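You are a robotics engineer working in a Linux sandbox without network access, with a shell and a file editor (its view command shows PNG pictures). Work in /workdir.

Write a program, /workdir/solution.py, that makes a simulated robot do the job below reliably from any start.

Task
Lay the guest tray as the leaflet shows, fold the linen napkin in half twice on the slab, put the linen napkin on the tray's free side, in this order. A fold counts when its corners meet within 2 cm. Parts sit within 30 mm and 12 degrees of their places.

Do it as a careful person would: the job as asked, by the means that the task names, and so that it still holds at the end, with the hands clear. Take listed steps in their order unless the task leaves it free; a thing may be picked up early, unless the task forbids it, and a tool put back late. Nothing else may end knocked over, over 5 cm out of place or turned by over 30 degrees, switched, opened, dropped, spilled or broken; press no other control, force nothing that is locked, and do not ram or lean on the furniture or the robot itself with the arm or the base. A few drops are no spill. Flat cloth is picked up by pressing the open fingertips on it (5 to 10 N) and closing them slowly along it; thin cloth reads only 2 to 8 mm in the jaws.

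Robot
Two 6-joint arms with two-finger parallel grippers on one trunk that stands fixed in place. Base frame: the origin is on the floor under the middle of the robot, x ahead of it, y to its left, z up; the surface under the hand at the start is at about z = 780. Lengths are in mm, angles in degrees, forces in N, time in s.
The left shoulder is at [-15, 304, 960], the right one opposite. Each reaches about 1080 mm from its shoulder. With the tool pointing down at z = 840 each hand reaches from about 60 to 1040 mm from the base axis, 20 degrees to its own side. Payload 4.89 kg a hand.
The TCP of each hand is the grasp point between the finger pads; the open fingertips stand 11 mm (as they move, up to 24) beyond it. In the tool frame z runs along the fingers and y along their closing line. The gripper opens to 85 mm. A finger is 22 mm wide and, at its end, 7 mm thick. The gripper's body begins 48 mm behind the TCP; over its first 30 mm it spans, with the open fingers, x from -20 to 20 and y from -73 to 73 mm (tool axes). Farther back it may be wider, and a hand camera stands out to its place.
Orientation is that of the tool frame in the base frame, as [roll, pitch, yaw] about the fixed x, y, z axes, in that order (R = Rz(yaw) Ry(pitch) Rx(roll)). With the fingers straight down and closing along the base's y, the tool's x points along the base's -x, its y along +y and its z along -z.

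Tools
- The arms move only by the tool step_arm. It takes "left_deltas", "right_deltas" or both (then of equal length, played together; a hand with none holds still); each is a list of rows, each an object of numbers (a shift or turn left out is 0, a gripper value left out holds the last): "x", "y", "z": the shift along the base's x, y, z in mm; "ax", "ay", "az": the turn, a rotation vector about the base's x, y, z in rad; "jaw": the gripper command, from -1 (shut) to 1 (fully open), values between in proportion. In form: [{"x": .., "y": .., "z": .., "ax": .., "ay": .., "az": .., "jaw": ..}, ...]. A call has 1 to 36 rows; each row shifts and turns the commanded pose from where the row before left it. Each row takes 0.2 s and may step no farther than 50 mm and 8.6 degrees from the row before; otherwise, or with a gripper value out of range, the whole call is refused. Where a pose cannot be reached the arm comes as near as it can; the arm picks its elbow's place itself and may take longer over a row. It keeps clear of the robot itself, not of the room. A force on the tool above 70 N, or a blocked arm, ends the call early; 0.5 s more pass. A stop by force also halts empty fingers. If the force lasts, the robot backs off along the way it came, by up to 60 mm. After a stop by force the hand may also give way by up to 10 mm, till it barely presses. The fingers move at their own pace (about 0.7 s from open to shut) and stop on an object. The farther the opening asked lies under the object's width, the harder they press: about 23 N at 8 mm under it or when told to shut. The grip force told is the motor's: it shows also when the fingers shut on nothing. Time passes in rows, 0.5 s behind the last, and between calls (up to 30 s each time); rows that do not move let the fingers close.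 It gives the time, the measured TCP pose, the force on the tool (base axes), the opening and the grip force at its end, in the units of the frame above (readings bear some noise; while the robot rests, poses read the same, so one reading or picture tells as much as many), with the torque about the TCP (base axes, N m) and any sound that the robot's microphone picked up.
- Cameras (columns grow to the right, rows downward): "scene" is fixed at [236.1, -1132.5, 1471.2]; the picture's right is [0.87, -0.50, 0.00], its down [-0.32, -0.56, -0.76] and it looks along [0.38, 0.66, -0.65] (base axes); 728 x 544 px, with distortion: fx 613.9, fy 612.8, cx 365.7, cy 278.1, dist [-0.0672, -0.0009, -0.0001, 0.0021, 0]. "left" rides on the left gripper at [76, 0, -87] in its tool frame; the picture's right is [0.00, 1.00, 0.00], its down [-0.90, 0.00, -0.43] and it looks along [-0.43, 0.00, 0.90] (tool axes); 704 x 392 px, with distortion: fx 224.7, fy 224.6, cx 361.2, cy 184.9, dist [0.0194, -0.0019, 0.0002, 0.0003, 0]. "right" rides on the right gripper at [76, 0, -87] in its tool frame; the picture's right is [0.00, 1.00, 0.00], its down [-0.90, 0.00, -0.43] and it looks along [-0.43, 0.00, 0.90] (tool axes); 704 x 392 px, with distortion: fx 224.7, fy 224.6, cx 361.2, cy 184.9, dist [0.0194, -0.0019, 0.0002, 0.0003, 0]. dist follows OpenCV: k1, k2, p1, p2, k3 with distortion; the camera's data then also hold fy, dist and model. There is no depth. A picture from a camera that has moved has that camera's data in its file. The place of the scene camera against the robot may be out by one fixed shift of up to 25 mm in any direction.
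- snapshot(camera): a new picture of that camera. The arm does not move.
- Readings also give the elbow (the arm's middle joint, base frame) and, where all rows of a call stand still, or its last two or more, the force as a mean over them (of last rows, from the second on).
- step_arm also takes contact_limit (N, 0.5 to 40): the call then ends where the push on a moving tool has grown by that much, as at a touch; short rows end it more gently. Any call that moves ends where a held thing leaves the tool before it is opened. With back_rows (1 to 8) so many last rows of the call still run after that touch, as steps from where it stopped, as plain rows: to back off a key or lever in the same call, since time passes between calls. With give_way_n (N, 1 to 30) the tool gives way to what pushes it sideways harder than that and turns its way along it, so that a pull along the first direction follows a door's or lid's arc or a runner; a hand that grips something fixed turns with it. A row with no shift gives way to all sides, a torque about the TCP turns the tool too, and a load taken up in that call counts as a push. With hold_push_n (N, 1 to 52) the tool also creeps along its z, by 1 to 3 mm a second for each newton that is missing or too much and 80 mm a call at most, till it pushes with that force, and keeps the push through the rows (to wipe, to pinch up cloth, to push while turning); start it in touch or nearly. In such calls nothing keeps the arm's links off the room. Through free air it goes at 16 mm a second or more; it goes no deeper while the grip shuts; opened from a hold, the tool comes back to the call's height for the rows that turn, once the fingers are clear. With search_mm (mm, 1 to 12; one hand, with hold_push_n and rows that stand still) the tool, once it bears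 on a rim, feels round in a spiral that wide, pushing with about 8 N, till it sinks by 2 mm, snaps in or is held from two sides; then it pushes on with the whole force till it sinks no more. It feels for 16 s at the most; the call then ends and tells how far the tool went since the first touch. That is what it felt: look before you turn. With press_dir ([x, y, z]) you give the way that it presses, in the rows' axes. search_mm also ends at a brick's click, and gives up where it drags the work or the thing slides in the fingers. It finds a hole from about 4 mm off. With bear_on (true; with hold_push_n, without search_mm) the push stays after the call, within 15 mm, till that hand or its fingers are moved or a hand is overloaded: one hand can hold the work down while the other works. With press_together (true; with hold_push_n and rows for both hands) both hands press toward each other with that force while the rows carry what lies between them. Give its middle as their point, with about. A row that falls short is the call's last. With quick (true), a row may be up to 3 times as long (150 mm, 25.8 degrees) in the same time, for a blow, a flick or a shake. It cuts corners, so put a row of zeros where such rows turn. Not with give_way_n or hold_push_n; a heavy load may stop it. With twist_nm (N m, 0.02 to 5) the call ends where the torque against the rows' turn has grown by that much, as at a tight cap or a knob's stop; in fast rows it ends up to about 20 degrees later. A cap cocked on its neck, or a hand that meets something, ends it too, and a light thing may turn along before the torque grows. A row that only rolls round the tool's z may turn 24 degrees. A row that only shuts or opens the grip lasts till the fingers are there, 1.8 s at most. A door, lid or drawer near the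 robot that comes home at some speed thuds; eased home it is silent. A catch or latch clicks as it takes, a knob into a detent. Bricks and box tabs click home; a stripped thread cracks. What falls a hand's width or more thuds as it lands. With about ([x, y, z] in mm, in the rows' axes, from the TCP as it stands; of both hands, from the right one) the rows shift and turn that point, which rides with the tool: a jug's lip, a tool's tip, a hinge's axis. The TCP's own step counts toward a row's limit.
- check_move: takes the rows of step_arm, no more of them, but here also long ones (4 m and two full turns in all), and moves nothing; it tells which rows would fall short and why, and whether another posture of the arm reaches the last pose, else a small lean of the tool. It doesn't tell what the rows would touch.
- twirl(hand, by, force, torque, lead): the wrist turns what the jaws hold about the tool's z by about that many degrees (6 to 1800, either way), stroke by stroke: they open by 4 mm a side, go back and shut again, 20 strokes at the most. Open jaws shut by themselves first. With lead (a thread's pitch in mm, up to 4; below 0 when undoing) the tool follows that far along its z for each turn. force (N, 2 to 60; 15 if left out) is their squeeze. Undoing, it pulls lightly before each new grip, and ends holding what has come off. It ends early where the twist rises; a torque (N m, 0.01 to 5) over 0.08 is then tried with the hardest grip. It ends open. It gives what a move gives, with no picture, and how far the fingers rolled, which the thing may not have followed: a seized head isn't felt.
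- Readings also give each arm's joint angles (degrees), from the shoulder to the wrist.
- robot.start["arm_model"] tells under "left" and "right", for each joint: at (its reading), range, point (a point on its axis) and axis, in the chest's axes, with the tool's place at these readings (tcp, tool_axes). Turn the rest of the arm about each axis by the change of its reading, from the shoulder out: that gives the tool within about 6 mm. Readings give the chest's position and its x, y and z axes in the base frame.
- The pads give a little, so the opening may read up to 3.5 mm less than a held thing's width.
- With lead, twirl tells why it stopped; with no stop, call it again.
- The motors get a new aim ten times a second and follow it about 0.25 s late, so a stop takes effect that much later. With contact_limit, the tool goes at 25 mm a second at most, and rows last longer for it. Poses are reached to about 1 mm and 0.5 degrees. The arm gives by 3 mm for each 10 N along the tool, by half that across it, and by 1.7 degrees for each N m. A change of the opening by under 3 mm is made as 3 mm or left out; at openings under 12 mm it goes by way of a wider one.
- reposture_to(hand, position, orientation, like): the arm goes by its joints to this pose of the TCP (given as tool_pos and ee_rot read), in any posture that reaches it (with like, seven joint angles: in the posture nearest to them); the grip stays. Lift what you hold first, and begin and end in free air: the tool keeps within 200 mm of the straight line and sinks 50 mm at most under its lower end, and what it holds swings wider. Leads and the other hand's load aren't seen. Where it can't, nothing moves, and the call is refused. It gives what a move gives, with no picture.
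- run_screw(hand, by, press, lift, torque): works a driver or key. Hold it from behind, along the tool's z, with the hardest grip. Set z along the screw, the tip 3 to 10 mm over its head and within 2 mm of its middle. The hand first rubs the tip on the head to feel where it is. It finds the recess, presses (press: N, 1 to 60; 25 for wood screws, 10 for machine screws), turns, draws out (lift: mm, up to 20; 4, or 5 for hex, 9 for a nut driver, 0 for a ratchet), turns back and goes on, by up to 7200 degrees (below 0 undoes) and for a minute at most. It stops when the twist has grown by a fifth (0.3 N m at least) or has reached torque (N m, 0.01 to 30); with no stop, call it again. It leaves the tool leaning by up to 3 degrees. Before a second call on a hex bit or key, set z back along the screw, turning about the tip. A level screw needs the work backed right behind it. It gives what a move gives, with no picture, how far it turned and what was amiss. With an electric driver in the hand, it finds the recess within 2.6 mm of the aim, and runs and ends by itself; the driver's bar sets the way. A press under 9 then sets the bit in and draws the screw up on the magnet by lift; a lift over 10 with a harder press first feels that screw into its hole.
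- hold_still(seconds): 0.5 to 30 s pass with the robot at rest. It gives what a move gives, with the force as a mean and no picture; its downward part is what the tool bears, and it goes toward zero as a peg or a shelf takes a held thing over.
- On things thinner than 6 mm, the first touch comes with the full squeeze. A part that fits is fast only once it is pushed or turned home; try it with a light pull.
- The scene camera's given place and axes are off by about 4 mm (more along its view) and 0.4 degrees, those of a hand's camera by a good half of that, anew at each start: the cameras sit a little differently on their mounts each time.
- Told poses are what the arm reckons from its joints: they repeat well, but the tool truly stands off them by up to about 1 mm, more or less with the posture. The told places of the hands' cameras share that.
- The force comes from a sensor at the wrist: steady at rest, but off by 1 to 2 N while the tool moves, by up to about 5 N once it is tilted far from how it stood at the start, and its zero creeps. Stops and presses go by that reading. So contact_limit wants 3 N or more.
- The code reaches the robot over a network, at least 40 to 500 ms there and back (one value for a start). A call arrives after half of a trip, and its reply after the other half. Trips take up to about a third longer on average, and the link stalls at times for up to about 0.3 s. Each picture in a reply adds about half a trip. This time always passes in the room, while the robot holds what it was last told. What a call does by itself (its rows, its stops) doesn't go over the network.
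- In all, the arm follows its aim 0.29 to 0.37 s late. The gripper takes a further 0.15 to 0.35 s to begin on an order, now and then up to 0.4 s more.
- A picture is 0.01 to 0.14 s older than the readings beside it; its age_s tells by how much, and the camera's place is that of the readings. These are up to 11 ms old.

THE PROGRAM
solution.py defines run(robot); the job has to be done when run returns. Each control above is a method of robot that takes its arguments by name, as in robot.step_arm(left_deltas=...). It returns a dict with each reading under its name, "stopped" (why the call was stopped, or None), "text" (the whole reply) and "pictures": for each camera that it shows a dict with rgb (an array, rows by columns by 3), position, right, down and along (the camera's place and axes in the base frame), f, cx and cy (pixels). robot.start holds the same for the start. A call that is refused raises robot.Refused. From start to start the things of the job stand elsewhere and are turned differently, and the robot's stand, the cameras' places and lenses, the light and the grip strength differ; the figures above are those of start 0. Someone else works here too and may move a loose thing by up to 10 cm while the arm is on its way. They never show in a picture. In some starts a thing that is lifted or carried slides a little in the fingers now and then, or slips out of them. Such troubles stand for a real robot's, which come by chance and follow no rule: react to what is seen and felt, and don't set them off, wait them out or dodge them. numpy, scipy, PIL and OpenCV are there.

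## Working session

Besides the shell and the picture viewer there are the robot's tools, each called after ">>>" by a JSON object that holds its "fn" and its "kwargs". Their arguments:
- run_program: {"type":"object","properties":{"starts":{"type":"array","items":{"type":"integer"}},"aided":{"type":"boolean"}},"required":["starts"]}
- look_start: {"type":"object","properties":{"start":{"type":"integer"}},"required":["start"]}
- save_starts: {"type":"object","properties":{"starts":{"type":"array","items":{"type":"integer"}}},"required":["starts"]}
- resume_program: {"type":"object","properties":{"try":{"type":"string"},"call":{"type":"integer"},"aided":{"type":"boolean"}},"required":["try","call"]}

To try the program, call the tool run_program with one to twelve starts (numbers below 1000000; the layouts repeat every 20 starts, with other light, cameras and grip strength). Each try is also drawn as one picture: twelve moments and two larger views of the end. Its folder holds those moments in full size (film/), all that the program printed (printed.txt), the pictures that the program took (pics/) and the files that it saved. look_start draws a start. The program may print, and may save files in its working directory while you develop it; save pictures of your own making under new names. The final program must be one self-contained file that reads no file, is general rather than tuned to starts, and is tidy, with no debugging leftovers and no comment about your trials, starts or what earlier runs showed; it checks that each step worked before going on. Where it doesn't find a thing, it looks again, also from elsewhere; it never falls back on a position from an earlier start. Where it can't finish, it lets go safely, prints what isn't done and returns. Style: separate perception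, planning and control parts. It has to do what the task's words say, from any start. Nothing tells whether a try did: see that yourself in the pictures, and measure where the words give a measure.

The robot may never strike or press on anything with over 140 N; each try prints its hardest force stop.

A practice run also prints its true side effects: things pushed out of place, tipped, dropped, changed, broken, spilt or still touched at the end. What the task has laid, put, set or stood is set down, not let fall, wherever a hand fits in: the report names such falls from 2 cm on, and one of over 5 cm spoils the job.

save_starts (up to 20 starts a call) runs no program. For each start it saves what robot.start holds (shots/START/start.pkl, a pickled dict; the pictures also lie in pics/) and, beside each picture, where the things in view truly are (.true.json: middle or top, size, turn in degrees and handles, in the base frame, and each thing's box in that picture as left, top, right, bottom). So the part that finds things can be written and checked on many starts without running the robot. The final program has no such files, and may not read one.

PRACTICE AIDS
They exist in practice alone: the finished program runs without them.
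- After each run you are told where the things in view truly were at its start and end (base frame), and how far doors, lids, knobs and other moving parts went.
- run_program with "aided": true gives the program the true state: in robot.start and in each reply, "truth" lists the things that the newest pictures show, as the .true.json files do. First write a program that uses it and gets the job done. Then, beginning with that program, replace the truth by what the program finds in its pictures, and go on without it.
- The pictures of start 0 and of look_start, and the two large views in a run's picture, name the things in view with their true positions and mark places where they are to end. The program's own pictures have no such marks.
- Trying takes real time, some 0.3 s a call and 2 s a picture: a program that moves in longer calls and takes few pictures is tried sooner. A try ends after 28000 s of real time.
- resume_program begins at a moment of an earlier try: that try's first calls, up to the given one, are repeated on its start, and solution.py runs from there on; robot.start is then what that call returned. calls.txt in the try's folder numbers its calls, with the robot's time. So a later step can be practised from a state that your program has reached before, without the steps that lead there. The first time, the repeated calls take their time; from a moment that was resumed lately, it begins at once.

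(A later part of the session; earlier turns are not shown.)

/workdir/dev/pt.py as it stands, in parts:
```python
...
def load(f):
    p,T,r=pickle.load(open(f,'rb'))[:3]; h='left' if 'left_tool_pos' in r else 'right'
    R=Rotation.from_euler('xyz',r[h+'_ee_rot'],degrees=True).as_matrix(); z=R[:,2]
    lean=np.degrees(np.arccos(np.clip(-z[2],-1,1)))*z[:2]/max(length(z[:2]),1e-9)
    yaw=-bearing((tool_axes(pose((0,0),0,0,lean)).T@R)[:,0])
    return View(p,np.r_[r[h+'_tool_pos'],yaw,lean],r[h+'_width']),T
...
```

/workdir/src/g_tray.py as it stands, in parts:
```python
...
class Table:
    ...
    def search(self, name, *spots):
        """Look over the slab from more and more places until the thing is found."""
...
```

```bash
cd /workdir
cat > tmp/t40.py <<'E'
import re,glob,numpy as np,sys,ast
for d in sorted(sum([glob.glob(f'runs/{b}_start*') for b in sys.argv[1:]],[])):
    on=False; last=''
    for l in open(d+'/log.txt'):
        if 'DONE fold_again False' in l or 'DONE serve False' in l or 'DONE fold_once False' in l: on=True; print(d[-3:],l[:32],l.split('W')[-1].strip())
        if 'DONE spread' in l:
            if on: print('   open at',l.split(']')[0][1:])
            on=False
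        if on and ' pinch ' in l: last=l.split('pinch')[1].split(']')[0]+']'
        m=re.search(r'seen (\d+) area ([\d.]+) \w+ rect \[.*?\] \S+ \[(.*?)\] gaps \[(.*?)\] (\[\[.*\]\])',l)
        if on and m and last:
            C=np.array(ast.literal_eval(m[5]),float); e=[np.linalg.norm(C[i]-C[(i+1)%4]) for i in range(4)]
            print('    ',m[1],last,m[2],np.round(np.array(m[3].split(),float)).astype(int),np.round(np.array(m[4].split(),float)).astype(int),'edges',np.round(e).astype(int)); last=''
E
python tmp/t40.py 078 | tr -s ' '
```

```text
121 [688] DONE serve False sb0 [[291 11.0
 55 [1.9] 0.59 [292 151] [24 16 38 34] edges [181 241 142 181]
 56 [1.9, 1.9] 0.72 [258 218] [38 27 19 4] edges [150 141 258 179]
 58 [2.4, 1.6] 0.95 [273 270] [27 12 8 9] edges [235 229 259 264]
 64 [1.6, 1.6] 0.75 [274 216] [11 26 9 29] edges [131 237 135 210]
 65 [1.9, 2.4] 0.94 [272 267] [12 7 -2 28] edges [234 247 269 261]
 open at 1117
121 [1172] DONE fold_once False sb2 293.0
 73 [1.9, 1.9] 0.47 [270 133] [ 6 4 21 4] edges [131 272 48 134]
 74 [1.9, 2.4] 0.54 [215 161] [24 24 15 -3] edges [206 268 37 168]
 76 [2.9, 3.6] 0.60 [185 183] [10 42 -4 4] edges [213 265 118 151]
 77 [2.4, 1.6] 0.87 [263 255] [37 6 20 -4] edges [218 249 241 240]
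122 [567] DONE fold_again False sb0 23.0
 54 [2.7] 0.74 [236 224] [ 59 -17 58 5] edges [207 175 165 126]
 55 [2.3, 2.3] 0.86 [256 252] [20 3 2 56] edges [268 204 139 240]
 57 [2.3, 2.3] 0.96 [273 270] [25 2 1 5] edges [270 265 248 241]
 62 [2.0, 2.3] 0.80 [270 229] [28 7 11 3] edges [263 172 247 163]
 64 [2.3, 2.3] 0.95 [272 272] [30 21 8 3] edges [272 247 207 239]
 69 [2.0, 1.6] 0.82 [274 226] [ 6 0 11 3] edges [196 265 184 259]
 70 [2.0, 1.6] 0.97 [275 269] [7 8 9 2] edges [256 274 267 257]
 open at 1062
124 [504] DONE fold_again False sb0 19.0
 53 [2.3] 0.46 [269 134] [11 5 18 14] edges [ 30 227 43 244]
 54 [2.3, 3.7] 0.46 [273 131] [ 4 15 11 24] edges [ 31 236 43 245]
 56 [2.8, 2.8] 0.44 [268 127] [ 3 12 24 6] edges [ 58 247 38 235]
 57 [2.8, 2.8] 0.47 [274 131] [ 8 9 15 4] edges [ 55 248 25 246]
 58 [2.8, 3.2] 0.48 [274 133] [ 5 9 18 0] edges [ 42 243 27 248]
 59 [2.3] 0.43 [258 131] [13 20 14 13] edges [ 16 229 115 163]
 61 [2.8, 3.2] 0.44 [265 130] [ 8 16 9 10] edges [ 15 251 83 198]
 63 [3.2, 2.8] 0.44 [264 130] [ 8 15 13 8] edges [ 21 246 83 196]
 65 [3.9, 2.8] 0.45 [267 132] [ 4 14 14 7] edges [ 22 249 88 197]
 67 [3.7, 2.3] 0.45 [270 129] [ 3 10 15 6] edges [ 19 253 41 240]
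 68 [2.1] 0.43 [245 115] [23 17 9 15] edges [167 162 224 134]
 70 [2.8, 2.8] 0.75 [248 228] [27 -8 24 5] edges [210 224 251 193]
 71 [6.0, 2.3] 0.65 [209 200] [ 4 22 -20 58] edges [261 177 177 209]
 73 [1.6, 2.1] 0.88 [263 255] [11 3 8 12] edges [263 251 257 246]
 76 [2.3, 1.2] 0.90 [266 264] [ 5 34 15 4] edges [226 219 255 262]
127 [466] DONE fold_again False sb0 34.0
 52 [2.9] 0.49 [275 136] [ 5 4 6 11] edges [ 6 270 5 271]
 53 [2.9, 1.9] 0.47 [203 134] [ 2 17 -2 3] edges [199 264 42 196]
 55 [2.6, 2.6] 0.70 [255 214] [26 25 10 22] edges [247 250 155 235]
 56 [1.9, 1.9] 0.92 [272 262] [12 12 12 16] edges [257 259 235 264]
 open at 761
127 [888] DONE fold_again False sb1 20.0
 72 [2.9] 0.49 [276 137] [12 3 10 12] edges [ 41 257 30 269]
 73 [2.9, 2.9] 0.48 [278 132] [10 0 5 7] edges [ 42 255 19 267]
 74 [2.6, 1.6] 0.48 [279 132] [6 7 7 6] edges [ 23 254 25 267]
 75 [2.9, 2.9] 0.49 [282 133] [ 7 4 15 4] edges [ 36 258 32 256]
 76 [2.9, 3.2] 0.48 [280 132] [ 7 5 14 2] edges [ 28 260 32 266]
 77 [2.9] 0.42 [246 131] [11 32 9 6] edges [ 12 245 109 187]
 79 [3.5, 7.0] 0.40 [246 124] [18 29 9 -1] edges [ 9 260 96 213]
 81 [2.9, 3.5] 0.40 [245 125] [12 33 -1 0] edges [ 20 260 101 202]
 83 [2.9, 3.2] 0.39 [259 116] [ 6 22 9 0] edges [ 26 258 100 196]
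 85 [2.6, 3.5] 0.40 [261 119] [16 20 7 -1] edges [ 10 262 86 221]
128 [625] DONE serve False sb1 [[507 32.0
 59 [1.6] 0.44 [173 132] [-6 7 17 22] edges [259 79 177 164]
 60 [3.6, 2.0] 0.77 [252 230] [ 9 -3 20 29] edges [241 151 275 267]
 62 [2.4, 2.0] 0.92 [268 262] [11 3 8 11] edges [256 238 267 264]
 open at 879
128 [1006] DONE fold_again False sb2 240.0
 76 [2.0, 2.0] 0.94 [272 265] [11 2 11 17] edges [250 260 260 269]
 open at 1132
128 [1260] DONE fold_again False sb3 25.0
 89 [1.6] 0.40 [240 97] [19 20 2 13] edges [166 161 220 139]
 91 [2.4, 3.6] 0.40 [207 105] [20 14 2 -1] edges [187 133 185 171]
130 [605] DONE fold_again False sb0 16.0
 52 [2.1] 0.37 [221 98] [-16 24 -7 23] edges [151 199 174 172]
 53 [3.2, 4.0] 0.74 [237 228] [ 2 32 -6 21] edges [198 207 195 207]
 55 [2.5, 2.5] 0.90 [267 265] [36 7 37 -2] edges [235 219 222 227]
 59 [2.9, 3.2] 0.68 [245 211] [-6 20 13 35] edges [170 197 159 215]
 60 [2.9, 2.5] 0.74 [252 227] [ 7 13 9 29] edges [173 218 180 220]
 62 [3.6, 2.9] 0.76 [269 217] [ 0 10 6 35] edges [155 225 176 249]
 63 [2.5, 7.6] 0.91 [270 260] [34 3 13 2] edges [244 228 258 257]
 open at 1125
131 [1247] DONE fold_again False sb3 28.0
 75 [1.9] 0.65 [288 168] [-7 39 16 40] edges [163 189 173 208]
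 77 [2.9, 1.9] 0.69 [224 214] [47 13 8 1] edges [232 134 132 220]
```

```bash
cd /workdir && for d in runs/072_* runs/074_* runs/077_* runs/078_*; do awk '/DONE fold_again True/{f=1} f{print} /DONE serve/{f=0}' $d/log.txt | grep -E "DONE|> grip|bite|towed|slid|STOPPED" | sed -E 's/\[\[.*\]\] W/W/; s/top.*//; s/\[\[.*\]\]//; s/\[\(6[01][^)]*\), //; s/\[\([0-9.]+, 0.[0-9]\), //; s/STOPPED (.{30}).*/STOP/; s/\[\([0-9]+, \[.*//' | tr -s ' ' | tr '\n' ' ' | sed -E "s/\[[0-9]+\] //g; s/DONE fold_again True/\n${d##*start}/g; s/ > / /g; s/\.0//g" ; done | tr -s ' ' | cut -c1-230
```

```text
84 W 32 grip12 (12.7, 3)] W 31 grip8 (11.3, 6.9)] W 31 towed W 25 [(25, [4, 4, 4, 9])] DONE serve True W 25 
85 W 12 grip12 (12.1, 8.3)] W 11 towed W 12 [(19, [4, 6, 4, 19])] DONE serve True W 12 
88 W 12 grip12 (11.2, 4.1)] W 16 grip8 (8.3, 8.1)] W 15 towed W 14 [(25, [4, 10, 7, 5])] DONE serve True W 14 
92 W 25 grip12 (11.2, 2.7)] W 23 grip8 (8.4, 4.7)] W 24 towed W 13 [(18, [14, 5, 4, 13])] DONE serve True W 13 
93 W 27 grip12 (11.2, 2.4)] W 30 grip8 (7.6, 1.3)] W 31 grip5 (4, 14.8)] W 31 towed W 29 [(26, [21, 8, 12, 4])] DONE serve True W 29 
95 W 10 grip12 (11.6, 1.5)] W 11 grip8 (8.4, 2.8)] W 11 grip5 (6.4, 7.8)] W 10 towed W 7 [(15, [10, 12, 8, 12])] DONE serve True W 7 
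101 W 66 bite [16] grip12 (12.5, 1.4)] W 65 grip8 (9.2, 3.9)] W 65 grip5 (6, 6.3)] W 64 STOPPED s grip30 (30, 0.1)] W 61 towed W 61 [(55, [5, 1, 1, 14])] DONE serve False W 61 
102 W 9 bite [15.6] grip12 (12.5, 1.6)] W 13 grip8 (7.6, 3)] W 16 grip5 (6.1, 14.5)] W 15 towed W 23 [(22, [5, 4, 12, 5])] DONE serve True W 23 
103 W 15 bite [15.1] grip12 (11.5, 0.6)] W 13 grip8 (9.2, 4.7)] W 13 towed W 16 [(23, [4, 4, 10, 3])] DONE serve True W 16 
104 W 36 bite [15.2] grip12 (12.5, 4.7)] W 36 towed W 23 [(28, [8, 5, 16, 3])] slid W 24 DONE serve True W 24 
105 W 12 bite [14.9] grip12 (12.5, 2.8)] W 12 grip8 (8.9, 4.3)] W 13 grip5 (5.9, 5.7)] W 13 towed W 21 [(24, [4, 10, 4, 15])] DONE serve True W 21 
96 W 22 bite [15.2] grip12 (13.3, 4.2)] W 28 grip8 (11.7, 14.4)] W 28 towed W 33 [(18, [4, 8, 4, 16])] DONE serve True W 33 
97 W 19 bite [15.6] grip12 (12, 3.5)] W 18 grip8 (8.8, 1.8)] W 19 grip5 (6.4, 4.2)] W 19 grip0 (4.8, 24.9)] W 19 towed W 15 [(17, [14, 7, 4, 13])] DONE serve True W 15 
98 W 8 bite [15.8] grip12 (11.5, 1.3)] W 9 grip8 (8.3, 3.2)] W 9 grip5 (6.1, 13.9)] W 9 towed W 6 [(15, [14, 6, 8, 12])] DONE serve True W 6 
108 sb0 W 12 bite [16.4] grip12 (12.1, 2.7)] W 13 grip8 (8.8, 5.7)] W 13 STOPPED s grip0 (0, 26.3)] W 12 grip30 (30.1, 0)] W 12 towed W 12 [(31, [5, 4, 4, 10])] bite [16] grip12 (12.4, 1.4)] W 13 grip8 (8.8, 4.8)] W 13 STOPPED s g
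109 sb1 W 11 bite [15.6] grip12 (12, 2)] W 11 grip8 (8.4, 2.2)] W 10 grip4 (5.6, 10.1)] W 11 towed W 9 [(18, [10, 7, 13, 17])] DONE serve True sb1 W 9 
111 sb2 W 16 bite [15.6] grip12 (11.5, 3.9)] W 13 grip8 (8.1, 3.9)] W 13 grip4 (5.3, 7.3)] W 13 towed W 15 [(26, [14, 4, 7, 16])] DONE serve True sb2 W 15 
113 sb1 W 16 bite [15.3] grip12 (12.2, 2.9)] W 18 grip8 (9.2, 6.3)] W 18 towed W 10 [(27, [14, 24, 4, 3])] slid W 22 DONE serve False sb1 W 22 
115 sb0 W 7 bite [16.3] grip12 (12.5, 1.8)] W 7 grip8 (8.9, 2.6)] W 7 grip4 (6.7, 6.6)] W 6 towed W 7 [(16, [11, 6, 7, 7])] DONE serve True sb0 W 7 
116 sb0 W 8 bite [15.1] grip12 (11.7, 1.3)] W 8 grip8 (8.8, 5.4)] W 8 towed W 11 [(15, [4, 5, 4, 12])] DONE serve True sb0 W 11 
117 sb0 W 14 bite [14.7] grip12 (12.2, 6.1)] W 13 towed W 13 [(19, [5, 19, 6, 15])] slid W 13 DONE serve True sb0 W 13 
119 sb1 W 21 bite [15.8] grip12 (12.2, 3)] W 20 grip8 (9.4, 5.2)] W 21 towed W 21 [(24, [11, 9, 11, 9])] DONE serve True sb1 W 21 
120 sb0 W 11 bite [15.1] grip12 (12.1, 3.3)] W 11 grip8 (8.5, 0.2)] W 11 grip4 (4, 15.4)] W 11 STOPPED s towed W 21 [(18, [4, 9, 13, 7])] slid W 20 DONE serve True sb0 W 20 
121 sb0 W 16 bite [16.3] grip12 (12.8, 2.4)] W 14 grip8 (8.8, 2.7)] W 16 grip4 (4.8, 8.3)] W 16 towed W 11 [(33, [4, 4, 15, 6])] DONE serve False sb0 W 11 
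122 sb3 W 17 bite [15.6] grip12 (11.7, 4.2)] W 15 grip8 (9.4, 5)] W 17 towed W 15 [(24, [10, 17, 12, 11])] DONE serve True sb3 W 15 
123 sb0 W 10 bite [15.2] grip12 (12, 2.8)] W 10 grip8 (7.5, 4.8)] W 10 towed W 7 [(15, [9, 4, 10, 14])] DONE serve True sb0 W 7 
128 sb1 W 10 bite [15.2] grip12 (12.4, 2.5)] W 11 grip8 (8.4, 3.4)] W 10 grip4 (6, 6.2)] W 12 towed W 32 [(22, [4, 10, 11, 3])] DONE serve False sb1 W 32 
129 sb0 W 6 bite [14.9] grip12 (11.2, 1.2)] W 6 grip8 (8.1, 3.4)] W 6 grip4 (6.8, 8.8)] W 6 towed W 6 [(14, [11, 6, 7, 14])] DONE serve True sb0 W 6 
130 sb2 W 53 bite [14.4] grip12 (11.6, 2.1)] W 52 grip8 (7.6, 1.5)] W 51 grip4 (13.7, 0)] W 52 grip0 (3.6, 24.5)] W 51 STOPPED s towed W 26 [(19, [5, 4, 4, 11])] DONE serve True sb2 W 26 
```

```bash
cd /workdir && cat dev/big.py; python dev/sq.py 078 125 131 124 | cut -c1-190
```

```text
# python dev/big.py cols half scale run:picno ... 
import sys; sys.path.insert(0,'/workdir/dev')
from pt import *
ims=[]
for a in sys.argv[4:]:
    d,n=a.split(':'); f=glob.glob(f'/workdir/runs/{d.replace("s","_start")}/p{int(n):03d}_*.pkl')[0]
    v,T=load(f); nap=[t for t in T if t['name']=='linen napkin']; c=np.array(nap[0]['centre'][:2])
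    ims.append(draw(v,c,int(sys.argv[2]),float(sys.argv[3]),None,T,a))
sheet(ims,int(sys.argv[1]))

== 124#38 0.29 
[254] spread 1 t265 h125 [2.1] #39 0.63 
[300] spread 2 t158 h0 [2.3,2.3] #40 0.95 270x268 g10 s#41 0.97 270x270 g4 | iron True #44 0.96 270x270 g3 #45 0.96 270x270 g2 
[395] fold_o 2 t2 h202 [2.1,2.3] #46 0.49 272x135 g6 | fold_once True #49 0.49 272x136 g7 #50 0.49 271x136 g6 
[448] fold_a 2 t112 h-91 #51 0.27 146x139 g8 | fold_again False 
[504] spread 1 t237 h125 [2.3] #53 0.46 dbl 
[551] spread 2 t238 h0 [2.3,3.7] #54 0.46 dbl 
[601] spread 2 t338 h180 [2.8,2.8] #56 0.44 dbl 
[652] spread 2 t205 h0 [2.8,2.8] #57 0.47 dbl 
[699] spread 2 t180 h0 [2.8,3.2] #58 0.48 dbl 
[747] spread 1 t311 h125 [2.3] #59 0.43 dbl 
[790] spread 2 t3 h180 [2.8,3.2] #61 0.44 dbl 
[840] spread 2 t359 h180 [3.2,2.8] STOP #63 0.44 dbl 
[890] spread 2 t358 h180 [3.9,2.8] #65 0.45 dbl 
[941] spread 2 t0 h180 [3.7,2.3] #67 0.45 dbl 
[989] spread 1 t216 h125 [2.1] #68 0.43 
[1031] spread 2 t71 h180 [2.8,2.8] #70 0.75 
[1082] spread 2 t241 h0 [6.0,2.3] #71 0.65 
[1140] spread 2 t33 h180 [1.6,2.1] #73 0.88 263x255 g12 sss#74 0.90 264x259 g12 s#75 0.90 263x260 g7 | iron False 
[1244] spread 2 t275 h180 [2.3,1.2] LOST #76 0.90 266x264 g34 ss#78 0.89 262x262 g41 ss#81 0.95 265x194 g16 | iron False 
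== 125#35 0.26 
[216] spread 1 t273 h125 [1.7] #37 0.58 
[262] spread 2 t162 h0 [2.3,2.3] STOP #38 0.86 259x253 g40 s#39 0.88 261x256 g37 s#40 0.88 260x259 g36 | iron False 
[332] spread 2 t269 h0 [2.1,2.3] #41 0.72 
[382] spread 2 t352 h155 [1.3,2.7] LOST #42 0.72 
[425] spread 2 t82 h180 [2.3,2.3] #44 0.77 
[475] spread 2 t94 h0 [2.3,3.1] #45 0.77 
[524] spread 2 t357 h155 [2.1,2.3] LOST #46 0.38 
[571] spread 1 t170 h-125 [2.7] #47 0.44 
[614] spread 2 t145 h0 [2.7,4.0] #48 0.59 
[661] spread 2 t22 h180 [6.3,2.1] #50 0.68 
[714] spread 2 t83 h205 [3.6,2.1] #52 0.63 
[766] spread 2 t214 h0 [2.3,1.7] #53 0.91 266x263 g37 ss#55 0.92 267x264 g34 ss#57 0.93 267x267 g31 | iron False 
[864] spread 2 t4 h205 [2.3,2.3] #59 0.76 
[911] spread 2 t283 h180 [4.0,2.1] #61 0.77 
[963] spread 2 t271 h180 [1.7,2.1] #62 0.92 268x262 g31 ss#64 0.93 268x267 g30 ss#67 1.14 251x217 g10 | iron False 
[1079] spread 2 t183 h0 [1.7,2.1] #68 0.92 269x262 g33 ss#69 0.93 267x265 g20 ss#70 0.93 266x265 g21 ss#72 0.93 268x265 g20 | iron False 
[1201] spread 2 t86 h205 [2.1,2.1] #73 0.74 
[1264] spread 2 t193 h0 [2.1,1.3] STOP LOST #75 0.72 
[1311] spread 2 t57 h205 [2.1,2.3] #77 0.89 268x256 g37 ss#79 0.87 266x254 g39 ss#82 1.05 288x196 g42 | iron False 
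== 131#35 0.29 
[266] spread 1 t251 h125 [1.9] #36 0.70 
[317] spread 2 t164 h0 [3.2,3.8] #37 0.87 267x247 g34 
[370] spread 2 t282 h180 [2.6,3.2] #39 0.89 269x254 g35 ss#42 0.73 | iron False 
[460] spread 2 t94 h180 [2.6,2.6] #44 0.93 270x265 g30 ss#45 0.98 275x272 g22 s#46 0.98 274x273 g23 | iron False 
[559] spread 2 t184 h0 [2.6,1.9] #47 0.78 
[613] spread 2 t4 h180 [1.9,1.9] STOP LOST #49 0.48 
[670] spread 2 t170 h0 [3.2,2.6] #50 0.82 
[722] spread 2 t90 h180 [2.9,1.9] #52 0.95 272x269 g42 s#54 0.95 273x268 g40 s#56 0.96 273x272 g41 | iron False 
[816] spread 2 t0 h180 [2.6,1.6] #57 0.78 
[883] spread 2 t89 h0 [1.9,2.9] #58 0.75 
[937] spread 2 t90 h180 [2.9,3.2] #60 0.72 
[999] spread 2 t184 h0 [1.9,2.9] #61 0.92 271x259 g31 ss#62 0.98 273x272 g11 s#63 0.98 273x271 g9 s#64 0.97 272x270 g11 | iron True #67 0.97 272x270 g10 #68 0.97 272x270 g10 
[1132] fold_o 2 t358 h202 [1.9,1.9] #69 0.51 279x138 g4 | fold_once True #71 0.51 278x138 g3 #73 0.51 279x139 g5 
[1191] fold_a 2 t112 h-88 #74 0.26 143x141 g9 | fold_again False 
[1247] spread 1 t230 h125 [1.9] #75 0.65 
[1296] spread 2 t74 h155 [2.9,1.9] #77 0.69 
```

```bash
cd /workdir && python dev/big.py 6 190 1.6 078s125:38 078s125:41 078s125:44 078s125:53 078s125:57 078s125:59 078s125:61 078s125:62 078s125:67 078s125:68 078s125:72 078s125:77 078s131:37 078s131:39 078s131:44 078s131:46 078s131:47 078s131:50 078s131:52 078s131:56 078s131:57 078s131:58 078s131:60 078s131:61 && echo ok
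```

```text
ok
```

View /workdir/tmp/a.png

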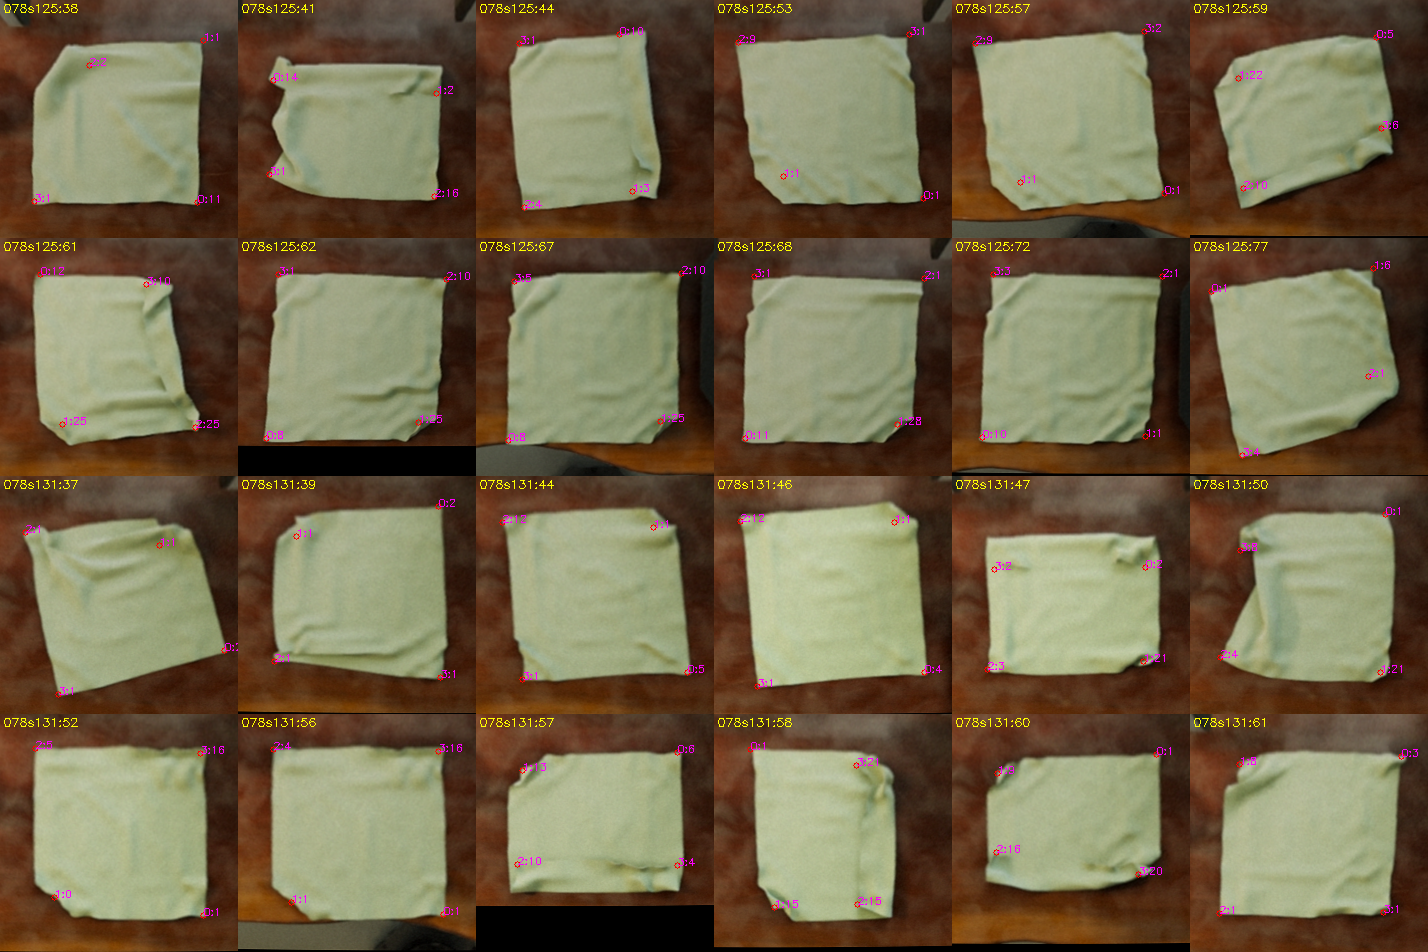

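```bash
cd /workdir && awk '/seen 62 /{f=1} f{print} /seen 73 /{f=0}' runs/078_start125/log.txt | cut -c1-215; echo; awk '/seen 77 /{f=1} f{print}' runs/078_start125/log.txt | grep -E "seen|stroke" | cut -c1-215;  awk '/seen 76 /{f=1} f{print}' runs/078_start124/log.txt | grep -E "seen|stroke" | cut -c1-215
```

```text
[1026]   seen 62 area 0.92 True rect [590.5  97.6] 87.7 [268.3 262. ] gaps [-5.9 31.4  0.6 10.7] [[460, 243, 788], [485, 0, 805], [713, -46, 790], [721, 223, 781]]
[1026]   stroke [454.2 -31.1] 84 0
[1032]       push 5 [(0.0, 1.5)]
[1036]       push 15 [(70.8, 5.5)]
[1037]   stroke [726.8 226.3] 52 0
[1043]       push 5 [(0.0, 2.3)]
[1047]       push 15 [(70.3, 4.7)]
[1053]   seen 64 area 0.93 True rect [552.9  62.9] 179.0 [268.4 267.1] gaps [30.2 -0.7 23.  -2.9] [[421, 204, 788], [447, -40, 805], [683, -76, 790], [672, 188, 781]]
[1053]   stroke [416.2 -68.2] 93 26
[1059]       push 5 [(25.6, 1.3)]
[1062]       push 10 [(70.8, 5.9)]
[1063]   stroke [689.5 193.9] 58 26
[1069]       push 5 [(26.5, 1.4)]
[1072]       push 10 [(70.8, 4.9)]
[1079]   seen 67 area 1.14 False rect [496.1  42. ] 89.1 [251.3 217.4] gaps [  3.7  10.2 -18.9   9.2] [[380, 167, 788], [410, -76, 805], [647, -109, 790], [635, 158, 785]]
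[1079] DONE iron False sb2 [[380, 167, 788], [410, -76, 805], [647, -109, 790], [635, 158, 785]] W 384.0
[1079] DRAPE spread {'right': [629.0, -85.0, 41.0], 'left': [616.0, 133.0, -37.0]} tail 183 end [703.2 107.8] head 0 hang 238 room [14.  12.6]
[1087]       push 5 [(40.7, 8.3), (40.3, 10.0)]
[1095]       push 10 [(2.3, 6.6), (1.7, 7.1)]
[1097]     bite [1.7, 2.1] [[391, 162, 789], [425, -78, 805], [634, -78, 780], [625, 129, 781]]
[1097]   pinch [1.7, 2.1] [[391, 162, 789], [425, -78, 805], [634, -78, 780], [625, 129, 781]]
[1099]     forces [(1.7, 9.8), (2.1, 4.5)]
[1103]     forces [(1.7, 9.3), (2.1, 4.1)]
[1106]     guarded False [[0.5, 64.7, -0.3], [0.5, -66.3, -0.3]] [1.7, 2.3]
[1111]   laid ['right', 'left'] [1.7, 2.1] [[485, 269, 791], [496, 25, 807], [693, -16, 783], [714, 223, 786]] W 353.0
[1114]       push 5 [(2.1, 7.5), (0.0, 4.8)]
[1117]       push 11 [(50.4, 6.8), (50.4, 8.3)]
[1119]     off 4.5 True {'right': [-0.1, -0.9, -4.4, -0.0, -0.1, -0.2], 'left': [-0.2, -0.2, -3.4, 0.0, 0.1, 0.2]}
[1123]   seen 68 area 0.92 True rect [624.3 106.7] 88.3 [269. 262.] gaps [-2.2 33.4  2.  12.7] [[497, 246, 791], [518, 3, 808], [752, -41, 781], [755, 231, 781]]
[1123]   stroke [489.3 -23.7] 98 0
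[1129]       push 5 [(0.0, 1.3)]
[1133]       push 15 [(70.8, 6.2)]
[1135]   stroke [759.3 237.2] 52 0
[1141]       push 5 [(0.0, 2.3)]
[1146]       push 15 [(70.8, 6.3)]
[1150]   seen 69 area 0.93 True rect [605.2  87.6] 88.5 [266.8 264.9] gaps [-2.2 11.9 -2.  20.1] [[478, 229, 790], [484, -32, 806], [739, -56, 781], [727, 211, 781]]
[1150]   stroke [469.3 -42.3] 40 26
[1156]       push 5 [(26.5, 1.5)]
[1158]       push 10 [(70.8, 3.9)]
[1160]   stroke [741.1 217.4] 46 26
[1166]       push 5 [(26.0, 1.2)]
[1169]       push 10 [(70.3, 3.7)]
[1173]   seen 70 area 0.93 True rect [604.9  87.3] 88.3 [266.2 265.1] gaps [-1.5 13.7 -2.3 20.7] [[478, 229, 790], [478, -37, 783], [738, -56, 781], [725, 212, 783]]
[1173]   stroke [468.5 -41.9] 36 0
[1179]       push 5 [(0.0, 1.0)]
[1183]       push 15 [(69.9, 5.9)]
[1185]   stroke [741.3 216.4] 47 0
[1191]       push 5 [(0.0, 1.3)]
[1195]       push 15 [(70.8, 5.5)]
[1201]   seen 72 area 0.93 True rect [552.5  34.3] 87.8 [268.5 265.1] gaps [-2.8 19.5 -0.2 11.7] [[425, 175, 790], [427, -85, 781], [683, -113, 781], [685, 158, 783]]
[1201]   square False [np.float64(-4.1), np.float64(20.9), np.float64(-1.0), np.float64(10.5)]
[1201]   square False [np.float64(-4.1), np.float64(20.9), np.float64(-1.0), np.float64(10.5)]
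[1201] DONE iron False sb3 [[425, 175, 790], [427, -85, 781], [683, -113, 781], [685, 158, 783]] W 387.0
[1201] DRAPE spread {'right': [660.0, 135.0, -47.0], 'left': [445.0, 151.0, 43.0]} tail 446 end [504.9  63.9] head 205 hang 238 room [19.8 13.8]
[1210]       push 5 [(39.9, 3.8), (40.7, 7.5)]
[1222]       push 10 [(0.4, 5.4), (2.1, 8.8)]
[1224]     bite [2.1, 0.4] [[431, 179, 790], [424, -76, 781], [681, -101, 781], [658, 146, 783]]
[1227]       push 5 [(40.3, 7.3)]
[1236]       push 10 [(2.1, 7.0)]
[1238]     bite [2.1] [[448, 169, 793], [417, -64, 781], [671, -95, 781], [658, 146, 783]]
[1238]   pinch [2.1, 2.1] [[448, 169, 793], [417, -64, 781], [671, -95, 781], [658, 146, 783]]
[1240]     forces [(2.1, 7.9), (2.1, 5.9)]
[1244]     forces [(2.1, 8.0), (2.1, 6.1)]
[1246]     guarded False [[-30.9, 69.0, -0.2], [30.8, -69.3, -0.2]] [2.1, 2.1]
[1252]   laid ['right', 'left'] [2.1, 2.1] [[487, 154, 820], [668, 230, 792], [738, -26, 781], [564, -32, 789]] W 311.0
[1255]       push 5 [(2.1, 5.6), (2.1, 7.3)]
[1258]       push 11 [(50.8, 8.7), (50.4, 11.5)]
[1260]     off 4.3 True {'right': [-0.4, 0.1, -4.3, 0.0, -0.4, 0.1], 'left': [-0.5, -0.3, -1.4, -0.1, -0.1, -0.4]}
[1264]   seen 73 area 0.74 True rect [593.9  80.1] 102.1 [268.1 210.3] gaps [ 0.9 12.  -0.4  8.7] [[498, 180, 793], [666, 225, 791], [729, -33, 781], [587, -38, 782]]

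[1361]   seen 77 area 0.89 True rect [574.2  61.2] 102.1 [268.4 256. ] gaps [-1.2 36.9 17.   6.2] [[677, 215, 781], [713, -45, 786], [540, -37, 781], [414, 165, 784]]
[1361]   stroke [477.3 -96.9] 87 0
[1372]   stroke [727.6 -43.1] 52 0
[1391]   seen 79 area 0.87 True rect [537.5   4.4] 102.4 [265.7 253.9] gaps [ 0.  38.7 20.8  2.1] [[640, 160, 781], [681, -85, 786], [505, -96, 781], [380, 106, 784]]
[1391]   stroke [ 442.1 -152.6] 96 26
[1401]   stroke [690. -98.] 49 26
[1423]   seen 82 area 1.05 False rect [485.5 -11.9] 99.7 [288.4 196.5] gaps [ -4.   12.  -14.   42.3] [[590, 113, 781], [649, -139, 786], [473, -146, 781], [335, 39, 770]]
[1292]   seen 76 area 0.90 True rect [642.1 155.5] 93.9 [265.5 264.1] gaps [ 5.  34.2 14.8  4.2] [[503, 274, 792], [560, 55, 785], [779, 42, 781], [764, 297, 784]]
[1292]   stroke [519.3  14.1] 110 0
[1306]   stroke [782.8  32. ] 52 0
[1327]   seen 78 area 0.89 True rect [595.7 104.7] 3.4 [262.  261.9] gaps [ 4.4  4.5 41.3 14.7] [[458, 223, 792], [516, 11, 789], [735, -5, 781], [720, 242, 784]]
[1327]   stroke [472.7 -33.8] 127 26
[1338]   stroke [734.2 -18.2] 40 26
[1356]   seen 81 area 0.95 False rect [556.4  61.3] 98.3 [265.1 193.6] gaps [-5.  15.7 -0.  10.5] [[419, 178, 791], [478, -33, 788], [697, -51, 781], [680, 200, 784]]
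```

```bash
cd /workdir && cat > tmp/t41.py <<'E'
import pickle,sys,glob,numpy as np
np.set_printoptions(linewidth=250,suppress=True)
for d in ['074_start102','074_start105','078_start120','078_start128','078_start121','077_start113','078_start129']:
    ev=pickle.load(open(f'runs/{d}/events.pkl','rb')); print(d); prev=None; n=0
    for e in ev:
        if e[1]=='serve' and e[3] and 'right' in e[2]:
            C=np.array(e[3],float); rel=(C-C.mean(0)).round().astype(int); W=np.linalg.norm(C[:,None]-C,axis=-1).max()
            p=np.array(e[2]['right'][0])
            if p[2]<860: print('  ',round(e[0]),p.round().astype(int),e[2]['right'][2],'W',round(W),str(rel.tolist()).replace(' ',''),(C.mean(0)-p).round().astype(int)); n+=1
            if n>13: break
E
python tmp/t41.py | tr -s ' ' | awk 'NF<3 || NR%1==0' | cut -c1-130
```

```text
074_start102
 350 [391 -5 859] 61.2 W 9 [[0,3,-1],[0,-6,-1],[0,1,1],[-1,3,0]] [ 72 109 -77]
 352 [391 -5 813] 61.2 W 9 [[0,3,-1],[0,-6,-1],[0,1,1],[-1,3,0]] [ 72 108 -31]
 354 [391 -5 803] 61.2 W 9 [[0,3,0],[0,-6,0],[0,1,0],[-1,3,0]] [ 72 108 -22]
 360 [390 -4 807] 16.0 W 11 [[0,4,0],[-1,-4,0],[3,-6,0],[-1,4,0]] [ 73 100 -25]
 362 [390 -4 807] 15.6 W 11 [[0,4,0],[-1,-4,0],[3,-6,0],[-1,4,0]] [ 73 100 -26]
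 363 [391 -4 807] 12.5 W 13 [[0,5,0],[-1,-3,0],[3,-7,0],[-1,5,0]] [ 73 99 -26]
 365 [390 -5 807] 7.6 W 16 [[-1,6,0],[-2,-2,0],[4,-9,0],[-2,6,0]] [ 72 98 -25]
 367 [391 -5 807] 6.1 W 15 [[-1,6,0],[-2,-2,0],[4,-8,0],[-2,6,0]] [ 72 97 -25]
 372 [ 386 -304 818] 6.1 W 25 [[-1,5,0],[-7,4,-1],[10,-14,-1],[-3,6,1]] [ 62 105 -33]
 374 [ 386 -304 813] 6.1 W 25 [[-1,5,0],[-7,4,0],[11,-14,0],[-3,6,0]] [ 62 105 -28]
 378 [ 386 -304 802] 69.2 W 23 [[-1,4,0],[-6,2,0],[11,-12,0],[-4,6,0]] [ 63 108 -18]
074_start105
 446 [516 -14 859] 61.1 W 12 [[1,4,-2],[5,0,-1],[-2,-2,7],[-3,-2,-5]] [-61 115 -73]
 448 [517 -13 812] 61.1 W 12 [[1,4,-2],[5,0,-1],[-2,-2,7],[-3,-2,-5]] [-62 114 -27]
 450 [517 -13 801] 61.7 W 12 [[1,4,-2],[5,0,-1],[-2,-3,7],[-3,-2,-5]] [-62 113 -15]
 453 [517 -13 806] 15.2 W 13 [[0,5,-3],[4,0,-1],[-2,-4,6],[-2,-2,-3]] [-57 107 -22]
 455 [517 -13 806] 14.9 W 13 [[0,5,-3],[4,0,-1],[-2,-4,6],[-2,-2,-3]] [-57 107 -23]
 456 [517 -13 806] 12.5 W 12 [[0,5,-2],[4,0,-1],[-2,-4,6],[-2,-2,-3]] [-57 107 -22]
 458 [517 -13 807] 8.9 W 13 [[1,6,-2],[5,0,-1],[-2,-4,6],[-3,-2,-3]] [-57 105 -23]
 460 [518 -13 807] 5.9 W 13 [[1,5,-2],[5,0,-1],[-2,-5,6],[-3,-1,-3]] [-61 100 -23]
 465 [ 507 -312 818] 5.9 W 22 [[1,6,-2],[0,-3,-2],[-9,-8,4],[8,4,-2]] [-44 112 -33]
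 467 [ 506 -312 815] 5.9 W 22 [[2,6,-1],[0,-2,-1],[-10,-7,4],[8,4,-1]] [-44 111 -30]
 471 [ 506 -313 802] 70.0 W 21 [[2,6,-2],[0,-2,-2],[-10,-6,4],[8,2,-2]] [-46 113 -16]
078_start120
 476 [623 -68 860] 61.2 W 11 [[3,0,-1],[-5,-4,-1],[2,-2,1],[0,6,0]] [ 96 82 -78]
 478 [622 -68 813] 61.2 W 11 [[3,0,-1],[-5,-4,-1],[2,-2,1],[0,6,0]] [ 96 83 -31]
 479 [623 -68 801] 61.9 W 11 [[3,0,-1],[-5,-4,-1],[2,-2,1],[0,6,0]] [ 96 82 -19]
 483 [624 -68 807] 15.7 W 11 [[3,1,0],[-7,-2,-2],[2,-4,2],[1,5,0]] [ 95 70 -25]
 484 [624 -68 807] 15.1 W 10 [[3,1,0],[-7,-2,-2],[2,-4,2],[1,4,0]] [ 95 70 -26]
 486 [624 -68 807] 12.1 W 11 [[3,2,0],[-7,-2,-2],[2,-4,2],[2,4,0]] [ 95 68 -26]
 488 [624 -68 807] 8.5 W 11 [[3,0,0],[-7,0,-2],[1,-4,2],[3,4,0]] [ 98 53 -26]
 489 [624 -68 807] 4.0 W 11 [[4,0,0],[-7,0,-2],[1,-4,2],[3,4,0]] [ 99 50 -26]
 495 [ 498 -310 818] 3.6 W 17 [[4,0,0],[-10,0,-1],[-1,-6,1],[6,4,0]] [103 34 -34]
 496 [ 497 -310 814] 3.6 W 17 [[4,0,0],[-10,1,-1],[0,-6,1],[6,4,0]] [103 34 -30]
 501 [ 498 -310 799] 77.9 W 21 [[4,1,0],[-12,-5,-1],[2,-3,1],[6,6,0]] [107 42 -15]
 502 [ 497 -310 856] 77.2 W 21 [[4,1,0],[-12,-5,-1],[2,-3,1],[6,6,0]] [108 42 -72]
 514 [ 516 -280 820] 40.3 W 21 [[4,1,0],[-12,-5,-1],[2,-3,1],[6,6,0]] [ 89 12 -36]
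 516 [ 517 -280 812] 40.3 W 21 [[4,1,0],[-12,-5,-1],[2,-3,1],[6,6,0]] [ 88 12 -28]
078_start128
 590 [557 -71 859] 61.2 W 10 [[-4,-1,-3],[4,1,-2],[0,3,1],[-2,-3,5]] [-68 111 -75]
 591 [558 -70 812] 61.2 W 10 [[-4,-1,-3],[4,1,-2],[0,3,1],[-2,-3,5]] [-68 110 -28]
 593 [558 -70 801] 62.0 W 10 [[-3,-1,-3],[4,1,-2],[0,3,1],[-2,-3,5]] [-68 110 -16]
 597 [558 -70 806] 15.9 W 10 [[-3,-1,-3],[5,2,-1],[0,3,0],[-1,-4,5]] [-67 101 -22]
 599 [558 -70 807] 15.2 W 11 [[-4,-1,-3],[4,2,-1],[0,3,0],[-2,-5,5]] [-67 101 -23]
 600 [559 -70 807] 12.4 W 11 [[-4,0,-4],[4,2,-2],[0,2,0],[-1,-4,6]] [-67 100 -22]
 601 [558 -70 807] 8.4 W 10 [[-3,1,-3],[4,2,-1],[0,3,0],[-1,-5,5]] [-66 98 -23]
 603 [558 -70 807] 6.0 W 12 [[-3,0,-3],[4,2,-1],[0,2,0],[-2,-6,5]] [-67 96 -23]
 609 [ 555 -366 818] 6.0 W 32 [[6,9,-2],[8,7,0],[-2,1,0],[-12,-17,2]] [-47 116 -32]
 611 [ 555 -367 817] 6.0 W 32 [[6,9,-2],[8,7,0],[-2,1,0],[-12,-17,2]] [-47 117 -31]
 615 [ 554 -367 800] 77.5 W 32 [[6,8,-4],[8,6,0],[-2,2,2],[-12,-16,4]] [-54 123 -11]
078_start121
 648 [353 82 859] 61.2 W 16 [[0,5,-2],[3,1,4],[-5,-9,0],[3,4,-2]] [-66 109 -73]
 650 [354 81 813] 61.2 W 16 [[0,5,-2],[3,1,4],[-5,-9,0],[3,4,-2]] [-67 110 -27]
 652 [354 81 801] 61.2 W 16 [[0,5,-2],[3,1,4],[-5,-9,1],[3,4,-2]] [-67 110 -16]
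 658 [354 82 806] 16.8 W 14 [[-1,4,-2],[2,0,4],[-3,-8,0],[3,4,-2]] [-66 100 -22]
 659 [354 82 807] 16.3 W 14 [[-1,5,-2],[2,-1,4],[-3,-8,0],[3,5,-2]] [-66 101 -23]
 661 [354 82 807] 12.8 W 14 [[-1,5,-2],[0,-2,4],[-3,-8,0],[3,5,-2]] [-65 100 -23]
 663 [354 81 806] 8.8 W 16 [[-1,5,-2],[0,-3,3],[-4,-8,0],[4,6,-2]] [-63 100 -23]
 665 [354 81 806] 4.8 W 16 [[0,5,-2],[1,-4,3],[-4,-8,0],[4,6,-2]] [-60 100 -23]
 672 [ 348 -217 819] 5.2 W 11 [[-3,4,-1],[-3,-4,2],[0,-2,0],[5,2,0]] [-40 111 -33]
 674 [ 348 -217 814] 5.2 W 10 [[-3,3,-1],[-3,-4,2],[1,-2,0],[5,2,0]] [-40 111 -28]
 678 [ 349 -217 799] 77.5 W 10 [[-4,4,-2],[-2,-4,3],[2,-2,-1],[4,2,-1]] [-54 112 -14]
077_start113
 661 [387 89 859] 61.2 W 16 [[3,-6,-4],[-3,4,-4],[1,0,-4],[0,2,10]] [ 66 106 -74]
 663 [386 89 812] 61.2 W 16 [[3,-6,-4],[-3,4,-4],[1,0,-4],[0,2,10]] [ 68 106 -28]
 665 [387 89 802] 61.5 W 16 [[2,-5,-4],[-4,4,-4],[2,0,-4],[0,1,10]] [ 67 106 -17]
 668 [386 90 808] 16.0 W 18 [[2,-4,-4],[-4,6,-4],[0,2,-4],[2,-5,10]] [ 69 98 -23]
 669 [386 89 808] 15.3 W 18 [[2,-3,-4],[-4,6,-4],[0,2,-4],[2,-5,10]] [ 70 97 -24]
 670 [386 90 809] 12.2 W 18 [[1,-4,-4],[-3,6,-4],[1,2,-4],[1,-5,10]] [ 71 95 -24]
 672 [386 89 809] 9.2 W 18 [[2,-3,-4],[-3,6,-4],[1,3,-4],[1,-5,10]] [ 71 94 -25]
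 677 [ 388 -190 817] 7.1 W 15 [[-2,4,-2],[-1,5,0],[2,2,-2],[0,-10,2]] [ 48 114 -20]
 679 [ 389 -190 815] 7.5 W 15 [[-2,4,-2],[-1,5,0],[2,2,-2],[0,-10,2]] [ 48 113 -17]
 683 [ 389 -190 802] 77.2 W 11 [[-1,2,-3],[-1,3,1],[3,2,-1],[0,-7,3]] [ 46 118 3]
 695 [ 389 -142 820] 40.1 W 10 [[-1,2,-3],[-1,3,1],[3,2,-1],[0,-7,2]] [ 46 70 -15]
 696 [ 389 -142 813] 40.1 W 10 [[-1,2,-3],[-1,3,1],[3,2,-1],[0,-7,2]] [46 70 -9]
 698 [ 378 -167 808] 40.1 W 22 [[0,4,-4],[-1,6,-4],[2,1,-4],[-2,-10,11]] [ 61 79 -20]
078_start129
 486 [496 34 859] 61.1 W 6 [[0,1,0],[0,-3,-2],[1,-1,2],[-1,3,0]] [ 72 109 -76]
 487 [496 34 813] 61.1 W 6 [[0,1,0],[0,-3,-2],[1,-1,2],[-1,3,0]] [ 72 110 -30]
 489 [497 34 800] 62.0 W 6 [[0,1,0],[0,-3,-2],[1,-1,2],[0,3,0]] [ 72 109 -18]
 493 [496 34 806] 15.2 W 6 [[0,2,0],[0,-3,-2],[0,-1,2],[0,3,0]] [ 72 97 -24]
 495 [497 34 806] 14.9 W 6 [[0,1,0],[0,-3,-2],[1,-2,2],[0,3,0]] [ 72 97 -24]
 497 [496 34 806] 11.2 W 6 [[0,1,0],[-1,-3,-2],[0,-1,2],[0,3,0]] [ 70 95 -24]
 498 [496 34 806] 8.1 W 6 [[0,1,0],[-1,-3,-1],[0,-1,1],[0,3,1]] [ 69 94 -24]
 500 [496 34 806] 6.8 W 6 [[0,1,0],[-1,-3,-1],[0,-1,1],[0,3,1]] [ 70 94 -24]
 506 [ 488 -266 818] 6.8 W 9 [[0,0,0],[-6,1,-1],[2,-2,1],[2,0,1]] [ 60 102 -33]
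 508 [ 488 -266 810] 6.8 W 9 [[1,0,0],[-5,1,-1],[3,-2,1],[2,1,1]] [ 61 102 -24]
 514 [ 488 -266 798] 78.4 W 6 [[1,0,0],[-4,-1,-1],[2,-1,1],[1,1,1]] [ 72 109 -13]
```

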